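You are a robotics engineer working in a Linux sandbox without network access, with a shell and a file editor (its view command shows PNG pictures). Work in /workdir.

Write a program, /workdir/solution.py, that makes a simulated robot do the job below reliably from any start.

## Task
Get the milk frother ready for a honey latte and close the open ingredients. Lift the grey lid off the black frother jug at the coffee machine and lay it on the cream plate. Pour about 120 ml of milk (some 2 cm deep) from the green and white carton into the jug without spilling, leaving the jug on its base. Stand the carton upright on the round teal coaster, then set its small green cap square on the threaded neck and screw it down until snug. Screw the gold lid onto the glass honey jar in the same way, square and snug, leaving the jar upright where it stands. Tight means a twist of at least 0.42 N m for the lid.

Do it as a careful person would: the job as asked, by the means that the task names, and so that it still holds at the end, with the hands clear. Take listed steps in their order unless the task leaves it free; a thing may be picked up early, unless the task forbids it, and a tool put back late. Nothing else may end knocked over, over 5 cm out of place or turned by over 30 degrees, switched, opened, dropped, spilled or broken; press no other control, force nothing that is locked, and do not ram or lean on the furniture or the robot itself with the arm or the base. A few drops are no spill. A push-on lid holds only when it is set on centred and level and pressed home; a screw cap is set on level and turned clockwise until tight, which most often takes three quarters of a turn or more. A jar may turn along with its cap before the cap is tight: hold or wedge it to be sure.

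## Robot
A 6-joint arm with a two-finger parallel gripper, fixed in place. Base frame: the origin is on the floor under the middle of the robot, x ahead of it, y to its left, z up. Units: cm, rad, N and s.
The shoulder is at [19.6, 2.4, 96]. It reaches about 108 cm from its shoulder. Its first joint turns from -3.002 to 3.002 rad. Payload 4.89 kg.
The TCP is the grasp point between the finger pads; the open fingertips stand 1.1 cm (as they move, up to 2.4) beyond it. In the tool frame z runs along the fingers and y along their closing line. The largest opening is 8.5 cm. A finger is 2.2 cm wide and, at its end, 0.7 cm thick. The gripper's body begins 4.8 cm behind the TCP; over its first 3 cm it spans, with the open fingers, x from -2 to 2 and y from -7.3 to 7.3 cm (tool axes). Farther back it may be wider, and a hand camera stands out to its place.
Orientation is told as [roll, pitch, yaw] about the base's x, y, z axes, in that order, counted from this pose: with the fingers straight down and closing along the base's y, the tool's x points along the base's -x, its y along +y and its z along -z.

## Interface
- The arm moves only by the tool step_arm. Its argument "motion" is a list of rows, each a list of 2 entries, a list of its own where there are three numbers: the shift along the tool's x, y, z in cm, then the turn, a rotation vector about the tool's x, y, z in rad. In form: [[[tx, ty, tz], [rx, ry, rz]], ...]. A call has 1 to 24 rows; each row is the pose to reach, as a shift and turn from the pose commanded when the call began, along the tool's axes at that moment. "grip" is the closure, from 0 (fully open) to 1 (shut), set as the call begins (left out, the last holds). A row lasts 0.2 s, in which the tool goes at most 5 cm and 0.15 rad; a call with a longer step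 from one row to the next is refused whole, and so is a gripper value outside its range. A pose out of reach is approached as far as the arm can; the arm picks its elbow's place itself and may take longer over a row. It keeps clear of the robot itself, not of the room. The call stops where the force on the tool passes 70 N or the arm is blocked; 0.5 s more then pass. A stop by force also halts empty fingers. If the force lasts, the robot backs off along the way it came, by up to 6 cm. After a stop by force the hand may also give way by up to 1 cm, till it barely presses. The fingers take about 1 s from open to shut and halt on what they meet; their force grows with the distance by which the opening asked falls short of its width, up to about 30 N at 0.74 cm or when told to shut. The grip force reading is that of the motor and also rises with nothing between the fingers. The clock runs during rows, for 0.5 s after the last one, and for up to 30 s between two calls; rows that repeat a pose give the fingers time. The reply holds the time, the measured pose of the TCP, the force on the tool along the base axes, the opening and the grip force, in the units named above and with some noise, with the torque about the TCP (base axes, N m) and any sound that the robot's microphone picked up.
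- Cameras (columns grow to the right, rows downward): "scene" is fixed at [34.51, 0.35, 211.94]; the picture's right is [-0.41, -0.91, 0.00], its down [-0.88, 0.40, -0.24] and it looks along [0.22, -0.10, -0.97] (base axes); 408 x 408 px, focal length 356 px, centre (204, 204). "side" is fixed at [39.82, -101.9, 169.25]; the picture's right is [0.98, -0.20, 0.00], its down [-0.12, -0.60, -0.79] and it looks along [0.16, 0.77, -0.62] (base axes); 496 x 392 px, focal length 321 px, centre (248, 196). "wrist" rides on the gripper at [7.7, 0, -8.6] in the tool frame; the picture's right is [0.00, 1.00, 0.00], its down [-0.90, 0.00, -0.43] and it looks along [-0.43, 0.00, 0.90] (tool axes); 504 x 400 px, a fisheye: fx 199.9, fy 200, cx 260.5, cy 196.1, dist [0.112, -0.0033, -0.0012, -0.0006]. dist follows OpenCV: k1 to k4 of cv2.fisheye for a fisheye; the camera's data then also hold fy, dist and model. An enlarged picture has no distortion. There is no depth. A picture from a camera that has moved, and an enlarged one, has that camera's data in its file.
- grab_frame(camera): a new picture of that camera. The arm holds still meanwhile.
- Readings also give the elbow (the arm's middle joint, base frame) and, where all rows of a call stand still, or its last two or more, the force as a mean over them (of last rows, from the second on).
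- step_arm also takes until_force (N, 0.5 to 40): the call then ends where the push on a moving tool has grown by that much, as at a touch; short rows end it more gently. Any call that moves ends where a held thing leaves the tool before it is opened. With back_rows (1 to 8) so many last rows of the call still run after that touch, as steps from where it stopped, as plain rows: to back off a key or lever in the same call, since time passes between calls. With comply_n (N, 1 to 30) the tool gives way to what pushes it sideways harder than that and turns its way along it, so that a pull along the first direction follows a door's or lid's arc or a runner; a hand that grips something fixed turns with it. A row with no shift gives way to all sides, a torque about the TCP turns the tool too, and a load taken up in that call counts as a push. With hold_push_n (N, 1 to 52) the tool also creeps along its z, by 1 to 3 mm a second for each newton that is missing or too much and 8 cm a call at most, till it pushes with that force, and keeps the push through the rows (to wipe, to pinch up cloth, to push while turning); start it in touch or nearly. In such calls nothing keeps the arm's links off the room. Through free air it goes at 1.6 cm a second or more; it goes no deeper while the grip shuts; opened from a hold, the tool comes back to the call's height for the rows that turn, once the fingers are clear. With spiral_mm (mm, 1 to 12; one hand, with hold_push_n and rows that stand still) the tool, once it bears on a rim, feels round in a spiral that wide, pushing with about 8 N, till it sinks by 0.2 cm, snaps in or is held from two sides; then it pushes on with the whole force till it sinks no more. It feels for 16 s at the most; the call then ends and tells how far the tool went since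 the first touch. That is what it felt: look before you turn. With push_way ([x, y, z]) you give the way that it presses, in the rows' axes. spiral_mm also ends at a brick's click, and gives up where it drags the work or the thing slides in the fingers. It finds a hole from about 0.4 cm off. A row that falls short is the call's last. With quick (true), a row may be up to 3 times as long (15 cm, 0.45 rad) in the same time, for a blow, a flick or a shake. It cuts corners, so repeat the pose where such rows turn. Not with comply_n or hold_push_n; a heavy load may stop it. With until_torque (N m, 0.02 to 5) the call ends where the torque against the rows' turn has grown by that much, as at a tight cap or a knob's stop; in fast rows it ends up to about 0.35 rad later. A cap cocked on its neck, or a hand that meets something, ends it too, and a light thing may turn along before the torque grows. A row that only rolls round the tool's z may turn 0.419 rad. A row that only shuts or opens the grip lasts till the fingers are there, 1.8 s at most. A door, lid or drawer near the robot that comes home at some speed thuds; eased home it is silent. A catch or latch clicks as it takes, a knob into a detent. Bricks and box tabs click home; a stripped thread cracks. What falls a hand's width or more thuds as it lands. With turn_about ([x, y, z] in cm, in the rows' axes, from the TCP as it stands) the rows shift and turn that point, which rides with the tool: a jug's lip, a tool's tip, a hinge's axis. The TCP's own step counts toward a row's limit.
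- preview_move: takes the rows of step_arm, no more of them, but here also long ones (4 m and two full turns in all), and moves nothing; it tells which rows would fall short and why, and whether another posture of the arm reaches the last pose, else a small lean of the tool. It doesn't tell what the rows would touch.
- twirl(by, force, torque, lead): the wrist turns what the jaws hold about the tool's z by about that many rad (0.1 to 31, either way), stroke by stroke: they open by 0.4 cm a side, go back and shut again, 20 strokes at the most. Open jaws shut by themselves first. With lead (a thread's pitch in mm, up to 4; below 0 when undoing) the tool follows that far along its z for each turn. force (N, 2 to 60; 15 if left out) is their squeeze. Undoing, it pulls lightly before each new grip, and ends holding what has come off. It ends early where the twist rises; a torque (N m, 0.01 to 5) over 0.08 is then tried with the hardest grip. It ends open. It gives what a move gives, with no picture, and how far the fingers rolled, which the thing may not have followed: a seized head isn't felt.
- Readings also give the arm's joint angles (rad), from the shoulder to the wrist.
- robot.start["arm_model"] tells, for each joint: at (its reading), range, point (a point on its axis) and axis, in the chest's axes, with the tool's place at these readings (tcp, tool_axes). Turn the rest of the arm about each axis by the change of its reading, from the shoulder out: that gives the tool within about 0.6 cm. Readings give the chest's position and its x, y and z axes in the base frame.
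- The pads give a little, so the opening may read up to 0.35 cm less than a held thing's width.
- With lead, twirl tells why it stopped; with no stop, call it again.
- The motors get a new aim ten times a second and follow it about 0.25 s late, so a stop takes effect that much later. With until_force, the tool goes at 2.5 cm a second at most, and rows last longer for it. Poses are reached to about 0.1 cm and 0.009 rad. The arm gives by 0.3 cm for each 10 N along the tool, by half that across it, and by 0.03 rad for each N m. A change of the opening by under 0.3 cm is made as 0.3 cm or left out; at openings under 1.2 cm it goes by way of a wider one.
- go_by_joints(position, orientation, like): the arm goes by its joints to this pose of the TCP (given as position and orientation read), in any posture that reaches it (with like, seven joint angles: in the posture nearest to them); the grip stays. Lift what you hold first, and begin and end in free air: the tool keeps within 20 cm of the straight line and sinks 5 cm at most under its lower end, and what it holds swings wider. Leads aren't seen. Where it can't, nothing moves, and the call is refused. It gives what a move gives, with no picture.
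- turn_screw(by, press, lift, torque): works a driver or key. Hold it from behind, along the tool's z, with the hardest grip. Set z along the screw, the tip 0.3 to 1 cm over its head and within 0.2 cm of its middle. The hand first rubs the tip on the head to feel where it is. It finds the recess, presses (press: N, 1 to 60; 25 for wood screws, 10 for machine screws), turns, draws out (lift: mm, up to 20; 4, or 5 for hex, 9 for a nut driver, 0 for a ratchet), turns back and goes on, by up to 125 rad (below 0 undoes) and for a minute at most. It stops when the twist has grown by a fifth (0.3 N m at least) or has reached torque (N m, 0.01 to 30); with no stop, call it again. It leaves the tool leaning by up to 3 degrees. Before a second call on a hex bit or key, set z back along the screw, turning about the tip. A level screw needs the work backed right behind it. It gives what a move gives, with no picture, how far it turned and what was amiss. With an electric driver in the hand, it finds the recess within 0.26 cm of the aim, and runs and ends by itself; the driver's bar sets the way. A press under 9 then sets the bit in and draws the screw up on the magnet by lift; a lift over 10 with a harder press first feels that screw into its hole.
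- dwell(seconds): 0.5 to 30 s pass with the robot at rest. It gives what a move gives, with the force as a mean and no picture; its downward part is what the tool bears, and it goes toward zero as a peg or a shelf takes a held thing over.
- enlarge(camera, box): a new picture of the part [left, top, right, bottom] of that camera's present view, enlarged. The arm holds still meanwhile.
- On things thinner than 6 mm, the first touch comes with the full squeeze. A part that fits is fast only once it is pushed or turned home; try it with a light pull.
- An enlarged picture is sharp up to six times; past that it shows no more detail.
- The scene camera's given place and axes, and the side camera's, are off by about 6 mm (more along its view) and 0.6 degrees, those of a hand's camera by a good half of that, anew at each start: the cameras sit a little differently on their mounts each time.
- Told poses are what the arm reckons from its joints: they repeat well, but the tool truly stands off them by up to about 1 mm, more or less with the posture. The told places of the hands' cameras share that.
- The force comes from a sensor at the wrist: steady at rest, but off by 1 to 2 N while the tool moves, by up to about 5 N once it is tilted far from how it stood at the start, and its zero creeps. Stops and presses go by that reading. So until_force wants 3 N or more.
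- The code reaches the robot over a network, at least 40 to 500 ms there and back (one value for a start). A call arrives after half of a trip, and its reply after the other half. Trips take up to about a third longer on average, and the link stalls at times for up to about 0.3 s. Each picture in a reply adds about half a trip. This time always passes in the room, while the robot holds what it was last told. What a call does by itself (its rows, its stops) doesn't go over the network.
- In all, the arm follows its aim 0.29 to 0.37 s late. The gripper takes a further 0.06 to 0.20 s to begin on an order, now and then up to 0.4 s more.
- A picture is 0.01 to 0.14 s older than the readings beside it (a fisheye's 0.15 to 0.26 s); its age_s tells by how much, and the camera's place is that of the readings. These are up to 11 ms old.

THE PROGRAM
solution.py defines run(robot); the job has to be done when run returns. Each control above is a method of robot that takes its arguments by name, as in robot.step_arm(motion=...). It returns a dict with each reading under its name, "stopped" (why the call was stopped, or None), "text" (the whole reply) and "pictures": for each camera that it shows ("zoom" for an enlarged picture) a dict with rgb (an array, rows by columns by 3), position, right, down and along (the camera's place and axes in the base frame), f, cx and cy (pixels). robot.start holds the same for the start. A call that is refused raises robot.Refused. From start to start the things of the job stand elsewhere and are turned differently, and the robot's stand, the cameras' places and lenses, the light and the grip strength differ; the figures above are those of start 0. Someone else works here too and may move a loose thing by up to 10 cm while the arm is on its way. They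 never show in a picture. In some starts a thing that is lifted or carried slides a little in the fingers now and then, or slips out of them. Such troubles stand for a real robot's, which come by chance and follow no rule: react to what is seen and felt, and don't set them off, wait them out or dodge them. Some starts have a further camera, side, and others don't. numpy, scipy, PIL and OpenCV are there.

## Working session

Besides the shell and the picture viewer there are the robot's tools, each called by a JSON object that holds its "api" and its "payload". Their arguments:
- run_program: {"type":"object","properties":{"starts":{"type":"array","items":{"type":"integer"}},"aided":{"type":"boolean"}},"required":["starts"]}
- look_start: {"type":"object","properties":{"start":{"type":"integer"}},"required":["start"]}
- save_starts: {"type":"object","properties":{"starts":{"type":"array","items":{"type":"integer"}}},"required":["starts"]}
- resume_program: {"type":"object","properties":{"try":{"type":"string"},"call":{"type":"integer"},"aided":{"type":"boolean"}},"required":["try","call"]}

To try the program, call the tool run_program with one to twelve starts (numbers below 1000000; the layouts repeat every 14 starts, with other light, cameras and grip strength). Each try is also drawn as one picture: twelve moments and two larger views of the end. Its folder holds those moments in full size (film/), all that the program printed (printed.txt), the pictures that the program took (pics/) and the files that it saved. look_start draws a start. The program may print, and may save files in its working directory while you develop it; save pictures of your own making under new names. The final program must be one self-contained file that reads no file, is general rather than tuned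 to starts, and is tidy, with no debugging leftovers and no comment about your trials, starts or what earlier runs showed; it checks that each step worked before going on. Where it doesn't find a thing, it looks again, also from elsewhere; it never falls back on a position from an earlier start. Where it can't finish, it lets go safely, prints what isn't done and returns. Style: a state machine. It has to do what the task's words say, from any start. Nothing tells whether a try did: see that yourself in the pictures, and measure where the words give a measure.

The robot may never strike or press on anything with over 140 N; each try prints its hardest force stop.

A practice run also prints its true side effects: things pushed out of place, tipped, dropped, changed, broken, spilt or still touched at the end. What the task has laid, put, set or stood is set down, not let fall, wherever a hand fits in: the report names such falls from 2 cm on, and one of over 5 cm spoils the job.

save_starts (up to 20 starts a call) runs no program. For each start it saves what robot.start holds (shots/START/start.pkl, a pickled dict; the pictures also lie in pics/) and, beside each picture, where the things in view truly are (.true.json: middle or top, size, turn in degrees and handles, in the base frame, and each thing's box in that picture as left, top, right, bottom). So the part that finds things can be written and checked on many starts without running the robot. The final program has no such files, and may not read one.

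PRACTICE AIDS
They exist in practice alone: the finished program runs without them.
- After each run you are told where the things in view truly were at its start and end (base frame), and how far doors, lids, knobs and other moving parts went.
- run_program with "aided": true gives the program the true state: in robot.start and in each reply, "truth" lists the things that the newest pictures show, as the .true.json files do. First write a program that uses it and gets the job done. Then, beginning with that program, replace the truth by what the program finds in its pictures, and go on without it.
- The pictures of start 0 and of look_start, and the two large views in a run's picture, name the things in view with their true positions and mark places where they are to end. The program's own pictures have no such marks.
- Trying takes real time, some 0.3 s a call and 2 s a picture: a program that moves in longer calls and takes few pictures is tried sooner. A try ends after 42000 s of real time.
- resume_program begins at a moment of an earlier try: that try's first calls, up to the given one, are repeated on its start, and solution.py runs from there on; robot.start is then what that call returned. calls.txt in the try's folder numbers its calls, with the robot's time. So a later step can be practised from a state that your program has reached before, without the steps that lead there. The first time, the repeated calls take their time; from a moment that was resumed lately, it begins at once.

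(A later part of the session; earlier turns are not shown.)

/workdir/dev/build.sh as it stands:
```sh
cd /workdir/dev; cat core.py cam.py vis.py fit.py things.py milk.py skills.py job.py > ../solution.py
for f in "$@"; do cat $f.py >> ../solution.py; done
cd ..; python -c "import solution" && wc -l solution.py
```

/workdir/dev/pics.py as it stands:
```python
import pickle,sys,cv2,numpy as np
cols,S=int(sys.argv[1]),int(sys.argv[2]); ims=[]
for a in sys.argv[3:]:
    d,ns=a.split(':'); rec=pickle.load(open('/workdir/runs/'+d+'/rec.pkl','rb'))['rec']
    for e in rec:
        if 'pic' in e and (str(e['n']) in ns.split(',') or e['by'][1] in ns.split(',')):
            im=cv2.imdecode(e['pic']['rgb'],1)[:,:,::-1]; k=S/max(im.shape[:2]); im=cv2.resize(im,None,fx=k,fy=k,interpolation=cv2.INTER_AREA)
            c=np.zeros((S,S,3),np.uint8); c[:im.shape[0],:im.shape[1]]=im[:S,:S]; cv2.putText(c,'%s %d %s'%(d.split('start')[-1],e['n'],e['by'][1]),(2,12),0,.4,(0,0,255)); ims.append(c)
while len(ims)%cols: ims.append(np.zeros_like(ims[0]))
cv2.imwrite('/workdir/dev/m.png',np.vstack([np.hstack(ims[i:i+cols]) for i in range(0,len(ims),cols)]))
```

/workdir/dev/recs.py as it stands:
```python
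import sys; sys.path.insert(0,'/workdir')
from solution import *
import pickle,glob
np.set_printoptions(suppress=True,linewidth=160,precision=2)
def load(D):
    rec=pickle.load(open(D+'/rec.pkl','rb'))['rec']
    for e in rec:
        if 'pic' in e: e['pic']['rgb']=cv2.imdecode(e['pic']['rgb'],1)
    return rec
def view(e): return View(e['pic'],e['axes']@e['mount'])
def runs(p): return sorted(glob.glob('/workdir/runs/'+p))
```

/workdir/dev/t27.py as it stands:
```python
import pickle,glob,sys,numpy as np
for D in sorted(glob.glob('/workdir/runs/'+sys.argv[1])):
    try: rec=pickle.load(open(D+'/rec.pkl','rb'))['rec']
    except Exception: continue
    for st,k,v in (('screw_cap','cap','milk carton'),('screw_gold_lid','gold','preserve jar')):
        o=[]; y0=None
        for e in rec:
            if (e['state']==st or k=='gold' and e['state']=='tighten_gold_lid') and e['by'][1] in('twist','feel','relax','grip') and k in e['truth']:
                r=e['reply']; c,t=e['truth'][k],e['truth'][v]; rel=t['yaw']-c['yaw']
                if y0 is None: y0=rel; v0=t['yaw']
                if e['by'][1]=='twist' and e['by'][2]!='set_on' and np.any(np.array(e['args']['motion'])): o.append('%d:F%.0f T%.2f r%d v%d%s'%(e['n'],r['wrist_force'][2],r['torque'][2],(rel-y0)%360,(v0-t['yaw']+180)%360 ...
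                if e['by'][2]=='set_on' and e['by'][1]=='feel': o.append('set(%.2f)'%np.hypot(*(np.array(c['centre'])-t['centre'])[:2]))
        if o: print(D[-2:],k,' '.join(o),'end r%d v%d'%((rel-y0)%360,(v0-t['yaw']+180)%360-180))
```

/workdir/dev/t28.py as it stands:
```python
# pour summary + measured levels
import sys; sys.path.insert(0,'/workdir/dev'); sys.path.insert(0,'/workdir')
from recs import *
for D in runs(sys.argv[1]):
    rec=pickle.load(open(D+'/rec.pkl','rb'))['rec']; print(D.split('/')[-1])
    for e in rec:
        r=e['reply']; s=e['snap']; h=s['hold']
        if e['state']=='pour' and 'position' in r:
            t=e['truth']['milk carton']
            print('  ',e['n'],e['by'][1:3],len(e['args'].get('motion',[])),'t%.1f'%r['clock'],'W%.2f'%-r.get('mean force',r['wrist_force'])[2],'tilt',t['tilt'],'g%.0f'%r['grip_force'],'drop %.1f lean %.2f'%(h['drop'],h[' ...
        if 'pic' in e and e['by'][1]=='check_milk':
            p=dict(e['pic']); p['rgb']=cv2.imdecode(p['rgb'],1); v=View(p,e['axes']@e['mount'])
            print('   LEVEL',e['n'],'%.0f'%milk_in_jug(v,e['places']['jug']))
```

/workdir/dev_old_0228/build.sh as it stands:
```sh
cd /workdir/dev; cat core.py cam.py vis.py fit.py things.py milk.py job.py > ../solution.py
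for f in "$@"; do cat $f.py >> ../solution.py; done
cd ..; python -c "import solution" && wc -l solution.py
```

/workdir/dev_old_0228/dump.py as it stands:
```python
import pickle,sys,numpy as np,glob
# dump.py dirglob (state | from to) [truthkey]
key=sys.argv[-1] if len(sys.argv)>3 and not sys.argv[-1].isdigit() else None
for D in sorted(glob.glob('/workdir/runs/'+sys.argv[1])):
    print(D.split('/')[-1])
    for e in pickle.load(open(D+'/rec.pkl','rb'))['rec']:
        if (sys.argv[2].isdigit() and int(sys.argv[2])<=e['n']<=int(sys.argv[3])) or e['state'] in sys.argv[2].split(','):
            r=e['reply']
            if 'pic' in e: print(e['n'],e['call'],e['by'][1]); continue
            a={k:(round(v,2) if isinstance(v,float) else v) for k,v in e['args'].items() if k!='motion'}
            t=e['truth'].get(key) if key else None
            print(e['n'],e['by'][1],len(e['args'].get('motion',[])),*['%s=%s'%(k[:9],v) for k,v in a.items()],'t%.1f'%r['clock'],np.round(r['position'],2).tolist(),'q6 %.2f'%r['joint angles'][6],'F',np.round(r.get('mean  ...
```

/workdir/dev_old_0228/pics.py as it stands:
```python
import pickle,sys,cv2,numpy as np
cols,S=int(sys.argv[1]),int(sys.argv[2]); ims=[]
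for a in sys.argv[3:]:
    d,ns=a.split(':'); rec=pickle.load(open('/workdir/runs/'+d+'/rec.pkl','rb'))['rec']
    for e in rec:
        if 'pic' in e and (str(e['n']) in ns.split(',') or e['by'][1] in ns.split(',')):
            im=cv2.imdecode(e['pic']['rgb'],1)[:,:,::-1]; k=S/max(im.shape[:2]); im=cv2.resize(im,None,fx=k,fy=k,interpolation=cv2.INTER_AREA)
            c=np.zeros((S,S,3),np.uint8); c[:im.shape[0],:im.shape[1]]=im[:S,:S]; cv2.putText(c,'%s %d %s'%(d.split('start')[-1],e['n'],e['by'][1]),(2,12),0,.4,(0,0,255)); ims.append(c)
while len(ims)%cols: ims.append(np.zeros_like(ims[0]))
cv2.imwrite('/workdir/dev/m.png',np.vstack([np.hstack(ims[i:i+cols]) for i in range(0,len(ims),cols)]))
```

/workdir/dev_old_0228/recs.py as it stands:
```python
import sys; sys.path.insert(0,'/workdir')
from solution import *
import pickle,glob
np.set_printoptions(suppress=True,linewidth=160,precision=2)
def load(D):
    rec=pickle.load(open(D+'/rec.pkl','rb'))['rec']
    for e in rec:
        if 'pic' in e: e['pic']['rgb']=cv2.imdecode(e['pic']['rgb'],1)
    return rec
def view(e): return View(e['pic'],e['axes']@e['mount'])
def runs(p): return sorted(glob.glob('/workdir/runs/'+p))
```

{"api": "run_program", "payload": {"starts": [53,54,55,56,57,58], "aided": true}}

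```text
start 53: the program ran to its end; ended at 404 s after 246 calls; force stops 0; side effects: none; picture: runs/025_start53/film.png
truly, at the start (base frame, cm): frother lid middle [72.0, 24.2, 118.0], turned 0.0 degrees; side plate middle [84.9, -35.7, 92.6], turned -30.0 degrees; milk carton middle [77.6, -16.6, 103.1], turned -127.0 degrees; frother jug middle [72.0, 24.2, 110.5], turned 0.0 degrees; coaster middle [52.4, -44.1, 91.9], turned 154.0 degrees; preserve jar middle [61.7, 1.9, 96.4], turned 35.0 degrees; coffee machine lid middle [73.1, 37.8, 128.4], turned to -0.0 degrees (shut 0.0, open 80.0)
truly, at the end (base frame, cm): frother lid middle [84.8, -35.7, 93.8], turned -53.0 degrees; side plate middle [84.9, -35.7, 92.6], turned -30.0 degrees; milk carton middle [52.2, -44.0, 103.9], turned 133.0 degrees; frother jug middle [72.0, 24.2, 110.5], turned 0.0 degrees; coaster middle [52.4, -44.1, 91.9], turned 153.0 degrees; preserve jar middle [61.7, 1.9, 96.4], turned 30.0 degrees; lid middle [52.2, -44.0, 115.4], turned -31.0 degrees; lid middle [61.7, 1.9, 100.9], turned -114.0 degrees
truly, parts that move: coffee machine lid turns from 0 (shut) to 80 (open) degrees: -0 at the start, -0 to -0 on the way, -0 at the end; brew button slides from 0 (shut) to 2 (open) mm: -0 at the start, -0 to -0 on the way, -0 at the end; cup size dial turns from -50 (shut) to 50 (open) degrees: -0 at the start, -0 to -0 on the way, 0 at the end; pod drawer slides from 0 (shut) to 240 (open) mm: 0.1 at the start, 0.1 to 0.2 on the way, 0.2 at the end; wash program dial turns from -90 (shut) to 45 (open) degrees: -90 at the start, -90 to -90 on the way, -90 at the end; dishwasher cancel button slides from 0 (shut) to 2 (open) mm: -0 at the start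, -0 to -0 on the way, -0 at the end; frother button slides from 0 (shut) to 2 (open) mm: -0 at the start, -0 to -0 on the way, -0 at the end; coffee corner top drawer slides from 0 (shut) to 420 (open) mm: 0 at the start, 0 to 0 on the way, 0 at the end
Done, with 132 ml in the jug.
S 34 carton 602 t 404

start 54: the program ran to its end; ended at 377 s after 196 calls; force stops 0; side effects: none; picture: runs/025_start54/film.png
truly, at the start (base frame, cm): frother lid middle [67.0, 19.2, 118.0], turned 0.0 degrees; side plate middle [69.1, -47.2, 92.6], turned 14.0 degrees; milk carton middle [56.2, 3.9, 103.1], turned -34.0 degrees; frother jug middle [67.0, 19.2, 110.5], turned 0.0 degrees; coaster middle [37.0, -48.4, 91.9], turned -122.0 degrees; preserve jar middle [76.6, -9.7, 96.4], turned -156.0 degrees; coffee machine lid middle [68.1, 32.8, 128.4], turned to -0.0 degrees (shut 0.0, open 80.0); coffee machine plug middle [63.5, 41.7, 123.5], turned 0.0 degrees
truly, at the end (base frame, cm): frother lid middle [69.0, -47.1, 93.8], turned -66.0 degrees; side plate middle [69.1, -47.2, 92.6], turned 14.0 degrees; milk carton middle [37.0, -48.2, 103.9], turned -150.0 degrees; frother jug middle [67.0, 19.2, 110.5], turned 0.0 degrees; coaster middle [37.0, -48.4, 91.9], turned -122.0 degrees; preserve jar middle [76.7, -9.7, 96.4], turned -163.0 degrees; lid middle [37.0, -48.2, 115.4], turned -34.0 degrees; lid middle [76.7, -9.7, 100.9], turned -45.0 degrees
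truly, parts that move: coffee machine lid turns from 0 (shut) to 80 (open) degrees: -0 at the start, -0 to -0 on the way, -0 at the end; brew button slides from 0 (shut) to 2 (open) mm: -0 at the start, -0 to -0 on the way, -0 at the end; cup size dial turns from -50 (shut) to 50 (open) degrees: -0 at the start, -0 to -0 on the way, 0 at the end; pod drawer slides from 0 (shut) to 240 (open) mm: 0.1 at the start, 0.1 to 0.1 on the way, 0.1 at the end; frother button slides from 0 (shut) to 2 (open) mm: -0 at the start, -0 to -0 on the way, -0 at the end; wash program dial turns from -90 (shut) to 45 (open) degrees: -90 at the start, -90 to -90 on the way, -90 at the end; coffee corner top drawer slides from 0 (shut) to 420 (open) mm: 0 at the start, 0 to 0 on the way, 0 at the end
Not done: pour 120 ml of milk into the jug
S 30 carton 657 t 376

start 55: the program ran to its end; ended at 360 s after 196 calls; force stops 0; side effects: none; picture: runs/025_start55/film.png
truly, at the start (base frame, cm): frother lid middle [72.0, 19.2, 118.0], turned 0.0 degrees; side plate middle [77.9, -44.8, 92.6], turned 44.0 degrees; milk carton middle [39.3, -31.3, 103.1], turned 3.0 degrees; frother jug middle [72.0, 19.2, 110.5], turned 0.0 degrees; coaster middle [43.8, -59.2, 91.9], turned -53.0 degrees; preserve jar middle [59.6, -7.8, 96.4], turned -144.0 degrees
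truly, at the end (base frame, cm): frother lid middle [77.9, -44.9, 93.8], turned -140.0 degrees; side plate middle [77.9, -44.8, 92.6], turned 44.0 degrees; milk carton middle [43.7, -59.1, 103.9], turned 122.0 degrees; frother jug middle [72.0, 19.2, 110.5], turned 0.0 degrees; coaster middle [43.8, -59.2, 91.9], turned -53.0 degrees; preserve jar middle [59.7, -7.8, 96.4], turned -150.0 degrees; lid middle [59.7, -7.8, 100.9], turned -112.0 degrees
truly, parts that move: coffee machine lid turns from 0 (shut) to 80 (open) degrees: -0 at the start, -0 to -0 on the way, -0 at the end; brew button slides from 0 (shut) to 2 (open) mm: -0 at the start, -0 to -0 on the way, -0 at the end; cup size dial turns from -50 (shut) to 50 (open) degrees: -0 at the start, -0 to -0 on the way, 0 at the end; pod drawer slides from 0 (shut) to 240 (open) mm: 0.1 at the start, 0.1 to 0.1 on the way, 0.1 at the end; frother button slides from 0 (shut) to 2 (open) mm: -0 at the start, -0 to -0 on the way, -0 at the end; dishwasher cancel button slides from 0 (shut) to 2 (open) mm: -0 at the start, -0 to -0 on the way, -0 at the end; dishwasher start button slides from 0 (shut) to 2 (open) mm: -0 at the start, -0 to -0 on the way, -0 at the end
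Done, with 141 ml in the jug.
S 30 carton 707 t 360

start 56: the program ran to its end; ended at 385 s after 192 calls; force stops 0; side effects: none; picture: runs/025_start56/film.png
truly, at the start (base frame, cm): frother lid middle [72.0, 19.2, 118.0], turned 0.0 degrees; side plate middle [82.9, -35.3, 92.6], turned 76.0 degrees; milk carton middle [56.1, -22.1, 103.1], turned 87.0 degrees; frother jug middle [72.0, 19.2, 110.5], turned 0.0 degrees; coaster middle [44.7, -56.6, 91.9], turned 118.0 degrees; preserve jar middle [80.0, -14.9, 96.4], turned -137.0 degrees
truly, at the end (base frame, cm): frother lid middle [82.9, -35.4, 93.8], turned -12.0 degrees; side plate middle [82.9, -35.3, 92.6], turned 76.0 degrees; milk carton middle [44.6, -56.6, 103.9], turned 32.0 degrees; frother jug middle [72.0, 19.2, 110.5], turned 0.0 degrees; coaster middle [44.7, -56.6, 91.9], turned 117.0 degrees; preserve jar middle [80.1, -15.0, 96.4], turned -143.0 degrees; lid middle [44.6, -56.6, 115.4], turned -38.0 degrees
truly, parts that move: coffee machine lid turns from 0 (shut) to 80 (open) degrees: -0 at the start, -0 to -0 on the way, -0 at the end; brew button slides from 0 (shut) to 2 (open) mm: -0 at the start, -0 to -0 on the way, -0 at the end; cup size dial turns from -50 (shut) to 50 (open) degrees: -0 at the start, -0 to -0 on the way, 0 at the end; pod drawer slides from 0 (shut) to 240 (open) mm: 0.1 at the start, 0.1 to 0.1 on the way, 0.1 at the end; wash program dial turns from -90 (shut) to 45 (open) degrees: -90 at the start, -90 to -90 on the way, -90 at the end; frother button slides from 0 (shut) to 2 (open) mm: -0 at the start, -0 to -0 on the way, -0 at the end; dishwasher cancel button slides from 0 (shut) to 2 (open) mm: -0 at the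 start, -0 to -0 on the way, -0 at the end; dishwasher start button slides from 0 (shut) to 2 (open) mm: -0 at the start, -0 to -0 on the way, -0 at the end
Done, with 136 ml in the jug.
S 34 carton 648 t 385

start 57: the program ran to its end; ended at 404 s after 220 calls; force stops 0; side effects: none; picture: runs/025_start57/film.png
truly, at the start (base frame, cm): frother lid middle [72.0, 19.2, 118.0], turned 0.0 degrees; side plate middle [88.0, -35.2, 92.6], turned 109.0 degrees; milk carton middle [51.4, -15.5, 103.1], turned 113.0 degrees; frother jug middle [72.0, 19.2, 110.5], turned 0.0 degrees; coaster middle [43.3, -44.0, 91.9], turned 111.0 degrees; preserve jar middle [70.2, -13.4, 96.4], turned -123.0 degrees; flower pitcher middle [52.9, 35.2, 164.8], turned -25.0 degrees; coffee machine lid middle [73.1, 32.8, 128.4], turned to -0.0 degrees (shut 0.0, open 80.0); coffee machine plug middle [68.5, 41.7, 123.5], turned 0.0 degrees
truly, at the end (base frame, cm): frother lid middle [87.7, -35.1, 93.8], turned -46.0 degrees; side plate middle [88.0, -35.2, 92.6], turned 109.0 degrees; milk carton middle [43.2, -43.3, 103.9], turned 39.0 degrees; frother jug middle [72.0, 19.2, 110.5], turned 0.0 degrees; coaster middle [43.3, -44.0, 91.9], turned 111.0 degrees; preserve jar middle [70.2, -13.4, 96.4], turned -123.0 degrees; lid middle [43.2, -43.3, 115.4], turned -56.0 degrees
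truly, parts that move: coffee machine lid turns from 0 (shut) to 80 (open) degrees: -0 at the start, -0 to -0 on the way, -0 at the end; brew button slides from 0 (shut) to 2 (open) mm: -0 at the start, -0 to -0 on the way, -0 at the end; cup size dial turns from -50 (shut) to 50 (open) degrees: -0 at the start, -0 to -0 on the way, 0 at the end; wash program dial turns from -90 (shut) to 45 (open) degrees: -90 at the start, -90 to -90 on the way, -90 at the end; pod drawer slides from 0 (shut) to 240 (open) mm: 0.1 at the start, 0.1 to 0.1 on the way, 0.1 at the end; frother button slides from 0 (shut) to 2 (open) mm: -0 at the start, -0 to -0 on the way, -0 at the end; dishwasher start button slides from 0 (shut) to 2 (open) mm: -0 at the start, -0 to -0 on the way, -0 at the end; coffee corner top drawer slides from 0 (shut) to 420 (open) mm: 0 at the start, 0 to 0 on the way, 0 at the end
screw_gold_lid: the fingers missed the gold lid
take_gold_lid: the gold lid is no longer where it was
take_gold_lid: the gold lid is no longer where it was
take_gold_lid: the gold lid is no longer where it was
take_gold_lid: the gold lid is no longer where it was
Not done: screw the gold lid tight onto the jar
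S 26 carton 810 t 404

start 58: the program ran to its end; ended at 365 s after 194 calls; force stops 0; side effects: none; picture: runs/025_start58/film.png
truly, at the start (base frame, cm): frother lid middle [67.0, 19.2, 118.0], turned 0.0 degrees; side plate middle [71.5, -45.6, 92.6], turned 20.0 degrees; milk carton middle [57.6, -25.4, 103.1], turned -173.0 degrees; frother jug middle [67.0, 19.2, 110.5], turned 0.0 degrees; coaster middle [40.9, -55.6, 91.9], turned 88.0 degrees; preserve jar middle [81.8, -3.4, 96.4], turned -148.0 degrees
truly, at the end (base frame, cm): frother lid middle [71.3, -45.5, 93.8], turned -30.0 degrees; side plate middle [71.5, -45.6, 92.6], turned 20.0 degrees; milk carton middle [40.8, -55.1, 103.9], turned 115.0 degrees; frother jug middle [67.0, 19.2, 110.5], turned 0.0 degrees; coaster middle [40.9, -55.6, 91.9], turned 88.0 degrees; preserve jar middle [81.8, -3.4, 96.4], turned -154.0 degrees; lid middle [40.8, -55.1, 115.4], turned -39.0 degrees
truly, parts that move: coffee machine lid turns from 0 (shut) to 80 (open) degrees: -0 at the start, -0 to -0 on the way, -0 at the end; brew button slides from 0 (shut) to 2 (open) mm: -0 at the start, -0 to -0 on the way, -0 at the end; cup size dial turns from -50 (shut) to 50 (open) degrees: -0 at the start, -0 to -0 on the way, 0 at the end; pod drawer slides from 0 (shut) to 240 (open) mm: 0.1 at the start, 0.1 to 0.1 on the way, 0.1 at the end; wash program dial turns from -90 (shut) to 45 (open) degrees: -90 at the start, -90 to -90 on the way, -90 at the end; frother button slides from 0 (shut) to 2 (open) mm: -0 at the start, -0 to -0 on the way, -0 at the end
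Done, with 127 ml in the jug.
S 29 carton 808 t 365
```

```bash
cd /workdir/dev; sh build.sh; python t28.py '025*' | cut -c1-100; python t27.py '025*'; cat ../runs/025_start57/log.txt
```

```text
1515 solution.py
025_start53
   113 ['go', 'travel'] 21 t168.8 W5.50 tilt 0 g19 drop -0.1 lean 0.00 V602 jug0  
   115 ['pour', 'g'] 16 t173.1 W5.90 tilt 79 g19 drop 0.0 lean 0.00 V602 jug0  
   117 ['meter', 'pour'] 2 t174.5 W6.10 tilt 88 g19 drop 0.0 lean 0.00 V602 jug0  
   118 ['weight', 'meter'] 2 t175.5 W5.96 tilt 88 g19 drop 0.0 lean 0.00 V602 jug0  
   119 ['weight', 'meter'] 2 t176.6 W5.67 tilt 88 g20 drop 0.0 lean 0.00 V602 jug0  
   120 ['weight', 'meter'] 2 t177.6 W5.49 tilt 88 g19 drop 0.0 lean 0.00 V602 jug0  
   121 ['weight', 'meter'] 2 t178.7 W5.33 tilt 88 g19 drop 0.0 lean 0.00 V602 jug0  
   122 ['weight', 'meter'] 2 t179.7 W5.24 tilt 88 g19 drop 0.0 lean 0.00 V602 jug0  
   123 ['weight', 'meter'] 2 t180.8 W5.15 tilt 88 g20 drop 0.0 lean 0.00 V602 jug0  
   124 ['pour', 'g'] 20 t185.4 W4.00 tilt 20 g18 drop 0.0 lean 0.00 V602 jug120  
   125 ['pour', 'g'] 4 t186.9 W4.50 tilt 0 g18 drop 0.0 lean 0.00 V602 jug120  
   LEVEL 144 131
   LEVEL 149 133
025_start54
   73 ['go', 'travel'] 11 t131.2 W6.60 tilt 0 g23 drop 0.0 lean 0.00 V657 jug0  
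   75 ['pour', 'g'] 16 t135.8 W8.10 tilt 78 g23 drop 0.0 lean 0.00 V657 jug0  
   77 ['meter', 'pour'] 2 t137.9 W8.20 tilt 87 g24 drop 0.0 lean 0.00 V657 jug0  
   78 ['weight', 'meter'] 2 t139.2 W7.80 tilt 87 g24 drop 0.0 lean 0.00 V657 jug0  
   79 ['weight', 'meter'] 2 t140.5 W7.45 tilt 87 g24 drop 0.0 lean 0.00 V657 jug0  
   80 ['weight', 'meter'] 2 t141.8 W7.25 tilt 87 g24 drop 0.0 lean 0.00 V657 jug0  
   81 ['weight', 'meter'] 2 t143.0 W7.08 tilt 87 g23 drop 0.0 lean 0.00 V657 jug0  
   82 ['pour', 'g'] 19 t147.8 W5.60 tilt 1 g23 drop 0.0 lean 0.00 V657 jug120  
   LEVEL 100 144
   LEVEL 105 146
025_start55
   69 ['go', 'travel'] 22 t119.5 W7.70 tilt 13 g19 drop 0.1 lean 0.00 V707 jug0  
   70 ['go', 'travel'] 18 t123.8 W6.10 tilt 0 g19 drop 0.1 lean 0.00 V707 jug0  
   72 ['pour', 'g'] 15 t127.9 W6.50 tilt 75 g20 drop 0.0 lean -0.01 V707 jug0  
   74 ['meter', 'pour'] 2 t129.4 W5.70 tilt 85 g20 drop 0.1 lean -0.01 V707 jug0  
   75 ['weight', 'meter'] 2 t130.5 W5.50 tilt 85 g20 drop 0.1 lean -0.01 V707 jug0  
   76 ['weight', 'meter'] 2 t131.7 W5.24 tilt 85 g20 drop 0.1 lean -0.01 V707 jug0  
   77 ['weight', 'meter'] 2 t132.8 W5.07 tilt 85 g19 drop 0.1 lean -0.01 V707 jug0  
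   78 ['weight', 'meter'] 2 t134.0 W4.89 tilt 85 g20 drop 0.1 lean -0.01 V707 jug0  
   79 ['weight', 'meter'] 2 t135.1 W4.75 tilt 85 g20 drop 0.1 lean -0.01 V707 jug0  
   80 ['weight', 'meter'] 2 t136.3 W4.70 tilt 85 g20 drop 0.1 lean -0.01 V707 jug0  
   81 ['pour', 'g'] 21 t141.2 W5.10 tilt 1 g19 drop 0.1 lean -0.01 V707 jug120  
   LEVEL 100 143
   LEVEL 105 139
025_start56
   69 ['go', 'travel'] 15 t127.1 W5.80 tilt 0 g19 drop 0.0 lean 0.00 V648 jug0  
   71 ['pour', 'g'] 16 t131.8 W6.10 tilt 78 g20 drop 0.0 lean 0.00 V648 jug0  
   73 ['meter', 'pour'] 2 t133.7 W5.50 tilt 87 g20 drop 0.0 lean 0.00 V648 jug0  
   74 ['weight', 'meter'] 2 t135.0 W5.21 tilt 87 g20 drop 0.0 lean 0.00 V648 jug0  
   75 ['weight', 'meter'] 2 t136.3 W4.84 tilt 87 g20 drop 0.0 lean 0.00 V648 jug0  
   76 ['weight', 'meter'] 2 t137.7 W4.60 tilt 87 g20 drop 0.0 lean 0.00 V648 jug0  
   77 ['pour', 'g'] 20 t142.6 W4.80 tilt 0 g19 drop 0.0 lean 0.00 V648 jug119  
   LEVEL 96 134
   LEVEL 101 138
025_start57
   69 ['go', 'travel'] 15 t124.9 W9.60 tilt 0 g20 drop 0.0 lean 0.00 V810 jug0  
   71 ['pour', 'g'] 13 t129.2 W9.20 tilt 66 g20 drop 0.2 lean 0.00 V810 jug0  
   73 ['meter', 'pour'] 3 t131.2 W8.70 tilt 81 g21 drop 0.8 lean 0.00 V810 jug0  
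   74 ['weight', 'meter'] 2 t132.5 W8.71 tilt 81 g20 drop 0.8 lean 0.00 V810 jug0  
   75 ['weight', 'meter'] 2 t133.8 W8.34 tilt 81 g20 drop 0.8 lean 0.00 V810 jug0  
   76 ['weight', 'meter'] 2 t135.1 W8.16 tilt 81 g20 drop 0.8 lean 0.00 V810 jug0  
   77 ['pour', 'g'] 22 t140.4 W8.60 tilt 0 g19 drop 0.8 lean 0.00 V810 jug119  
   LEVEL 95 143
   LEVEL 100 146
025_start58
   72 ['go', 'travel'] 15 t124.9 W7.80 tilt 0 g22 drop 0.0 lean 0.00 V808 jug0  
   74 ['pour', 'g'] 13 t128.9 W8.80 tilt 66 g23 drop 0.0 lean 0.00 V808 jug0  
   76 ['meter', 'pour'] 3 t130.9 W9.30 tilt 82 g23 drop 0.0 lean 0.00 V808 jug0  
   77 ['weight', 'meter'] 2 t132.0 W9.03 tilt 82 g22 drop 0.0 lean 0.00 V808 jug0  
   78 ['weight', 'meter'] 2 t133.2 W8.65 tilt 82 g23 drop 0.0 lean 0.00 V808 jug0  
   79 ['weight', 'meter'] 2 t134.4 W8.40 tilt 82 g23 drop 0.0 lean 0.00 V808 jug0  
   80 ['pour', 'g'] 18 t138.8 W7.50 tilt 1 g22 drop 0.0 lean 0.00 V808 jug121  
   LEVEL 98 128
   LEVEL 103 126
53 cap set(0.10) 180:F22 T0.00 r135 v1 181:F19 T0.02 r236 v2 183:F22 T0.03 r241 v2 184:F21 T0.08 r247 v2 185:F21 T0.13 r253 v2 186:F23 T0.15 r258 v2 end r257 v3
53 gold set(0.00) 224:F18 T0.06 r137 v0 225:F18 T0.05 r240 v0 227:F18 T0.10 r244 v0 228:F18 T0.21 r246 v1 240:F51 T0.35 r252 v1 241:F54 T0.50 r257 v1 242:F51 T0.56 r259 v5 end r260 v5
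54 cap set(0.00) 136:F18 T0.03 r136 v2 137:F20 T0.02 r240 v2 139:F19 T0.09 r246 v2 140:F19 T0.13 r251 v2 141:F19 T0.17 r256 v2 end r256 v3
54 gold set(0.00) 173:F17 T0.06 r134 v2 174:F18 T0.07 r237 v2 176:F18 T0.05 r240 v2 177:F18 T0.13 r244 v2 178:F17 T0.17 r245 v4 190:F53 T0.34 r250 v4 191:F53 T0.52 r256 v4 192:F51 T0.57 r259 v6 end r259 v7
55 cap set(0.00) 136:F19 T0.01 r134 v1 137:F20 T0.00 r237 v1 139:F19 T0.03 r242 v1 140:F20 T0.07 r247 v1 141:F17 T0.13 r253 v1 142:F17 T0.14 r256 v2 end r257 v2
55 gold set(0.00) 174:F17 T0.05 r136 v1 175:F17 T0.06 r239 v1 177:F18 T0.11 r243 v1 178:F18 T0.17 r246 v1 190:F51 T0.36 r251 v1 191:F54 T0.51 r256 v2 192:F51 T0.56 r258 v5 end r258 v6
56 cap set(0.00) 132:F21 T0.04 r137 v0 133:F20 T0.03 r240 v0 135:F20 T0.06 r244 v1 136:F20 T0.12 r250 v1 137:F23 T0.14 r254 v2 end r254 v2
56 gold set(0.00) 169:F16 T0.08 r137 v0 170:F19 T0.07 r239 v0 172:F17 T0.06 r242 v0 173:F18 T0.18 r245 v0 174:F18 T0.22 r248 v1 186:F51 T0.38 r253 v1 187:F52 T0.57 r258 v1 188:F51 T0.58 r259 v5 end r260 v5
57 cap set(0.00) 131:F14 T0.00 r137 v0 132:F17 T0.02 r241 v0 134:F16 T0.05 r245 v1 135:F16 T0.10 r251 v1 136:F15 T0.15 r257 v1 end r257 v1
57 gold set(0.92) end r350 v0
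58 cap set(0.10) 134:F17 T0.02 r138 v0 135:F18 T0.03 r239 v2 137:F17 T0.04 r245 v2 138:F17 T0.06 r250 v3 139:F18 T0.14 r253 v5 140:F18 T0.14 r258 v6 end r258 v7
58 gold set(0.00) 172:F18 T0.04 r137 v1 173:F17 T0.06 r239 v2 175:F18 T0.12 r243 v2 176:F18 T0.18 r246 v2 188:F51 T0.38 r251 v2 189:F53 T0.53 r257 v2 190:F53 T0.54 r260 v4 end r260 v5
find_things call 8 t 15 cpu 1.0 carton 0.58 gold lid 0.54 plate 1.04 jug lid 0.68 jug 0.68
calibrate_camera call 17 t 32 cpu 0.4 gold lid 0.54 plate 1.04 jug lid 0.68 jug 0.68
take_jug_lid call 27 t 54 cpu 0.2 gold lid 0.54 plate 1.04
lay_jug_lid call 36 t 73 cpu 0.2 gold lid 0.54
check_jug_lid call 38 t 73 cpu 0.1 gold lid 0.54
take_carton call 67 t 120 cpu 0.4 gold lid 0.54
pour call 77 t 140 cpu 1.1 gold lid 0.54
stand_carton call 87 t 160 cpu 0.7 gold lid 0.54 coaster 0.59
check_carton call 91 t 165 cpu 0.2 gold lid 0.54 coaster 0.59
check_milk call 100 t 179 cpu 0.3 gold lid 0.54 coaster 0.59
take_cap call 117 t 217 cpu 0.3 gold lid 0.54 coaster 0.59
screw_cap call 139 t 266 cpu 0.5 gold lid 0.54 coaster 0.59
take_gold_lid call 154 t 293 cpu 0.3 coaster 0.59
  !! screw_gold_lid Trouble('the fingers missed the gold lid') @ [('screw_gold_lid', 1275), ('screw_top', 1425), ('regrip', 1470)]
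screw_gold_lid call 171 t 326 cpu 0.4 gold lid 10.39 coaster 0.59
recover call 173 t 330 cpu 0.0 gold lid 10.39 coaster 0.59
  !! take_gold_lid Trouble('the gold lid is no longer where it was') @ [('take_gold_lid', 1271), ('take_top', 1399), ('confirm', 1004)]
take_gold_lid call 179 t 337 cpu 0.2 gold lid 9.77 coaster 0.59
recover call 180 t 338 cpu 0.0 gold lid 9.77 coaster 0.59
  !! take_gold_lid Trouble('the gold lid is no longer where it was') @ [('take_gold_lid', 1271), ('take_top', 1399), ('confirm', 1004)]
take_gold_lid call 191 t 356 cpu 0.3 gold lid 10.72 coaster 0.59
recover call 192 t 358 cpu 0.0 gold lid 10.72 coaster 0.59
  !! take_gold_lid Trouble('the gold lid is no longer where it was') @ [('take_gold_lid', 1271), ('take_top', 1399), ('confirm', 1004)]
take_gold_lid call 206 t 378 cpu 0.4 gold lid 10.14 coaster 0.59
recover call 207 t 379 cpu 0.0 gold lid 10.14 coaster 0.59
  !! take_gold_lid Trouble('the gold lid is no longer where it was') @ [('take_gold_lid', 1271), ('take_top', 1399), ('confirm', 1004)]
take_gold_lid call 218 t 397 cpu 0.3 gold lid 10.65 coaster 0.59
recover call 219 t 399 cpu 0.0 gold lid 10.65 coaster 0.59
give_up call 219 t 399 cpu 0.0 gold lid 10.65 coaster 0.59
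withdraw call 220 t 404 cpu 0.0 gold lid 10.65 coaster 0.59
```

```bash
cd /workdir/dev; python dump.py 025_start57 take_gold_lid,screw_gold_lid gold | head -60
```

```text
025_start57
140 grip 2 grip=0.01 t267.8 | 43.24 -43.29 125.62 q1.66 F 0.9 0.4 0.0 T-0.02 w8.43 g0    | 48.0 0.0 92.2 y0 t0
141 go 17 t272.1 | 48.07 -0.57 113.07 q2.42 F 1.0 0.0 0.4 T-0.02 w8.43 g0    | 48.0 0.0 92.2 y0 t0
142 pic spot
143 pic measure
144 go 7 t275.2 | 48.25 -0.09 98.72 q2.43 F 0.5 0.0 -0.1 T0.00 w8.43 g0    | 48.0 0.0 92.2 y0 t0
145 pic measure
146 feel 12 force=6.0 t278.8 | 48.18 -0.09 93.71 q2.43 F 0.6 0.3 0.1 T-0.01 w8.43 g0    | 48.0 0.0 92.2 y0 t0
147 grip 2 grip=1.0 t281.3 | 48.17 -0.09 93.72 q2.43 F 0.8 0.3 0.2 T-0.01 w6.03 g26    | 48.0 -0.1 92.3 y0 t0
148 pic take_hold
149 relax 2 t283.0 | 48.17 -0.09 93.72 q2.43 F 1.2 0.4 -0.1 T-0.01 w6.03 g26 d0.00   | 48.0 -0.1 92.3 y0 t0
150 grip 2 grip=0.12 t284.5 | 48.27 -0.01 93.72 q2.43 F 0.6 0.2 0.0 T-0.01 w7.56 g0    | 48.1 -0.1 92.2 y0 t0
151 go 16 t288.6 | 48.20 -0.06 93.75 q0.87 F 0.7 -0.4 0.2 T-0.01 w7.56 g0    | 48.1 -0.1 92.2 y0 t0
152 grip 2 grip=1.0 t290.5 | 48.20 -0.07 93.77 q0.86 F 0.0 -0.1 0.3 T-0.01 w6.12 g26    | 48.2 -0.1 92.3 y0 t0
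153 pic take_hold
154 shift 7 t293.1 | 48.22 -0.07 98.73 q0.86 F 0.4 0.7 -0.9 T-0.03 w6.09 g25 d0.00   | 48.2 0.0 97.3 y4 t1
155 go 16 t297.3 | 67.96 -19.65 107.02 q1.45 F 0.8 0.7 0.5 T0.00 w6.00 g23 d0.00   | 68.3 -18.8 105.0 y-33 t3
156 pic spot
157 pic measure
158 go 22 t303.4 | 71.78 -9.98 107.00 q-0.89 F 0.3 1.0 0.1 T-0.03 w6.00 g23 d0.00   | 71.0 -10.4 105.0 y110 t3
159 go 7 t305.7 | 72.72 -7.40 106.97 q-1.49 F 0.1 0.0 -0.1 T-0.02 w6.00 g23 d0.00   | 72.4 -8.2 104.9 y147 t3
160 pic measure
161 go 14 t309.8 | 70.29 -13.45 106.06 q-2.85 F 1.4 1.1 0.0 T-0.03 w6.00 g23 d0.00   | 70.9 -14.0 104.0 y-141 t3
162 pic repeat
163 go 4 t311.9 | 70.28 -13.44 105.83 q-2.85 F 1.3 0.9 0.7 T-0.01 w6.00 g23 d1.46   | 70.9 -14.0 103.8 y-141 t3
164 feel 19 force=4.0 t315.7 | 70.27 -13.45 104.22 q-2.85 F 1.2 0.1 0.4 T0.00 w6.00 g23 d1.46 STOP15 force on  | 70.9 -14.0 102.2 y-141 t2
165 twist 4 hold=10.0 t317.3 | 70.30 -13.45 104.16 q-2.85 F 1.1 1.1 7.9 T-0.02 w6.00 g23 d1.46   | 71.0 -14.0 102.1 y-141 t1
166 pic repeat
167 relax 2 t319.0 | 70.29 -13.45 104.16 q-2.85 F 1.0 0.4 0.1 T0.00 w6.00 g23 d1.34   | 70.9 -14.0 102.1 y-141 t1
168 grip 2 grip=0.11 t320.7 | 70.29 -13.45 104.16 q-2.85 F 0.8 0.8 0.2 T-0.01 w7.59 g0    | 76.6 -21.7 92.2 y-131 t180
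169 go 5 t322.6 | 70.31 -13.46 102.72 q-2.85 F 0.2 0.6 1.1 T-0.01 w7.59 g0    | 76.6 -21.7 92.2 y-131 t180
170 grip 2 grip=1.0 t324.5 | 70.30 -13.47 102.72 q-2.85 F 0.2 0.5 1.0 T0.01 w5.49 g25    | 76.6 -21.7 92.2 y-131 t180
171 grip 2 grip=0.0 t326.3 | 70.30 -13.47 102.72 q-2.85 F 0.2 0.6 0.9 T0.00 w8.52 g0    | 76.6 -21.7 92.2 y-131 t180
174 grip 2 grip=0.01 t331.5 | 70.28 -13.47 110.72 q-2.85 F 0.7 0.5 -0.3 T-0.02 w8.52 g0    | 76.6 -21.7 92.2 y-131 t180
175 go 6 t333.7 | 70.24 -13.49 122.08 q-2.85 F 1.1 -0.1 -0.4 T-0.03 w8.52 g0    | 76.6 -21.7 92.2 y-131 t180
176 pic spot
177 pic measure
178 go 7 t336.9 | 70.74 -13.91 107.70 q-2.85 F 0.6 0.2 -0.1 T0.00 w8.52 g0    | 76.6 -21.7 92.2 y-131 t180
179 pic measure
181 grip 2 grip=0.01 t339.8 | 70.74 -13.91 107.72 q-2.85 F 0.7 0.2 0.0 T0.00 w8.52 g0    | 76.6 -21.7 92.2 y-131 t180
182 go 7 t342.1 | 70.70 -13.88 122.05 q-2.85 F 0.5 0.6 -0.5 T-0.03 w8.52 g0    | 76.6 -21.7 92.2 y-131 t180
183 pic spot
184 pic measure
185 pic measure
186 go 22 t348.6 | 70.71 -13.93 125.62 q-0.29 F 0.6 0.0 0.2 T-0.03 w8.52 g0    | 76.6 -21.7 92.2 y-131 t180
187 go 16 t352.7 | 70.72 -13.89 128.03 q1.43 F 0.2 0.8 -0.5 T-0.03 w8.52 g0    | 76.6 -21.7 92.2 y-131 t180
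188 pic spot
189 pic measure
190 go 9 t356.3 | 70.48 -12.84 107.75 q1.44 F 0.5 1.0 0.7 T0.01 w8.52 g0    | 76.6 -21.7 92.2 y-131 t180
191 pic measure
193 grip 2 grip=0.01 t359.4 | 70.48 -12.85 107.76 q1.44 F 0.4 0.7 0.4 T0.01 w8.52 g0    | 76.6 -21.7 92.2 y-131 t180
194 go 7 t361.7 | 70.50 -12.84 122.03 q1.44 F 0.3 0.5 -0.1 T-0.02 w8.52 g0    | 76.6 -21.7 92.2 y-131 t180
195 pic spot
196 pic measure
197 pic measure
198 go 19 t367.7 | 70.51 -12.87 128.09 q-0.56 F 0.2 0.6 -0.2 T-0.02 w8.52 g0    | 76.6 -21.7 92.2 y-131 t180
199 pic spot
200 pic measure
201 pic measure
202 go 20 t373.8 | 68.28 -9.51 134.02 q-2.52 F 0.0 -0.1 -0.1 T-0.03 w8.52 g0    | 76.6 -21.7 92.2 y-131 t180
```

```bash
cd /workdir/dev; python pics.py 5 320 025_start57:take_hold,repeat 025_start58:take_hold,repeat
```

```text
(no output)
```

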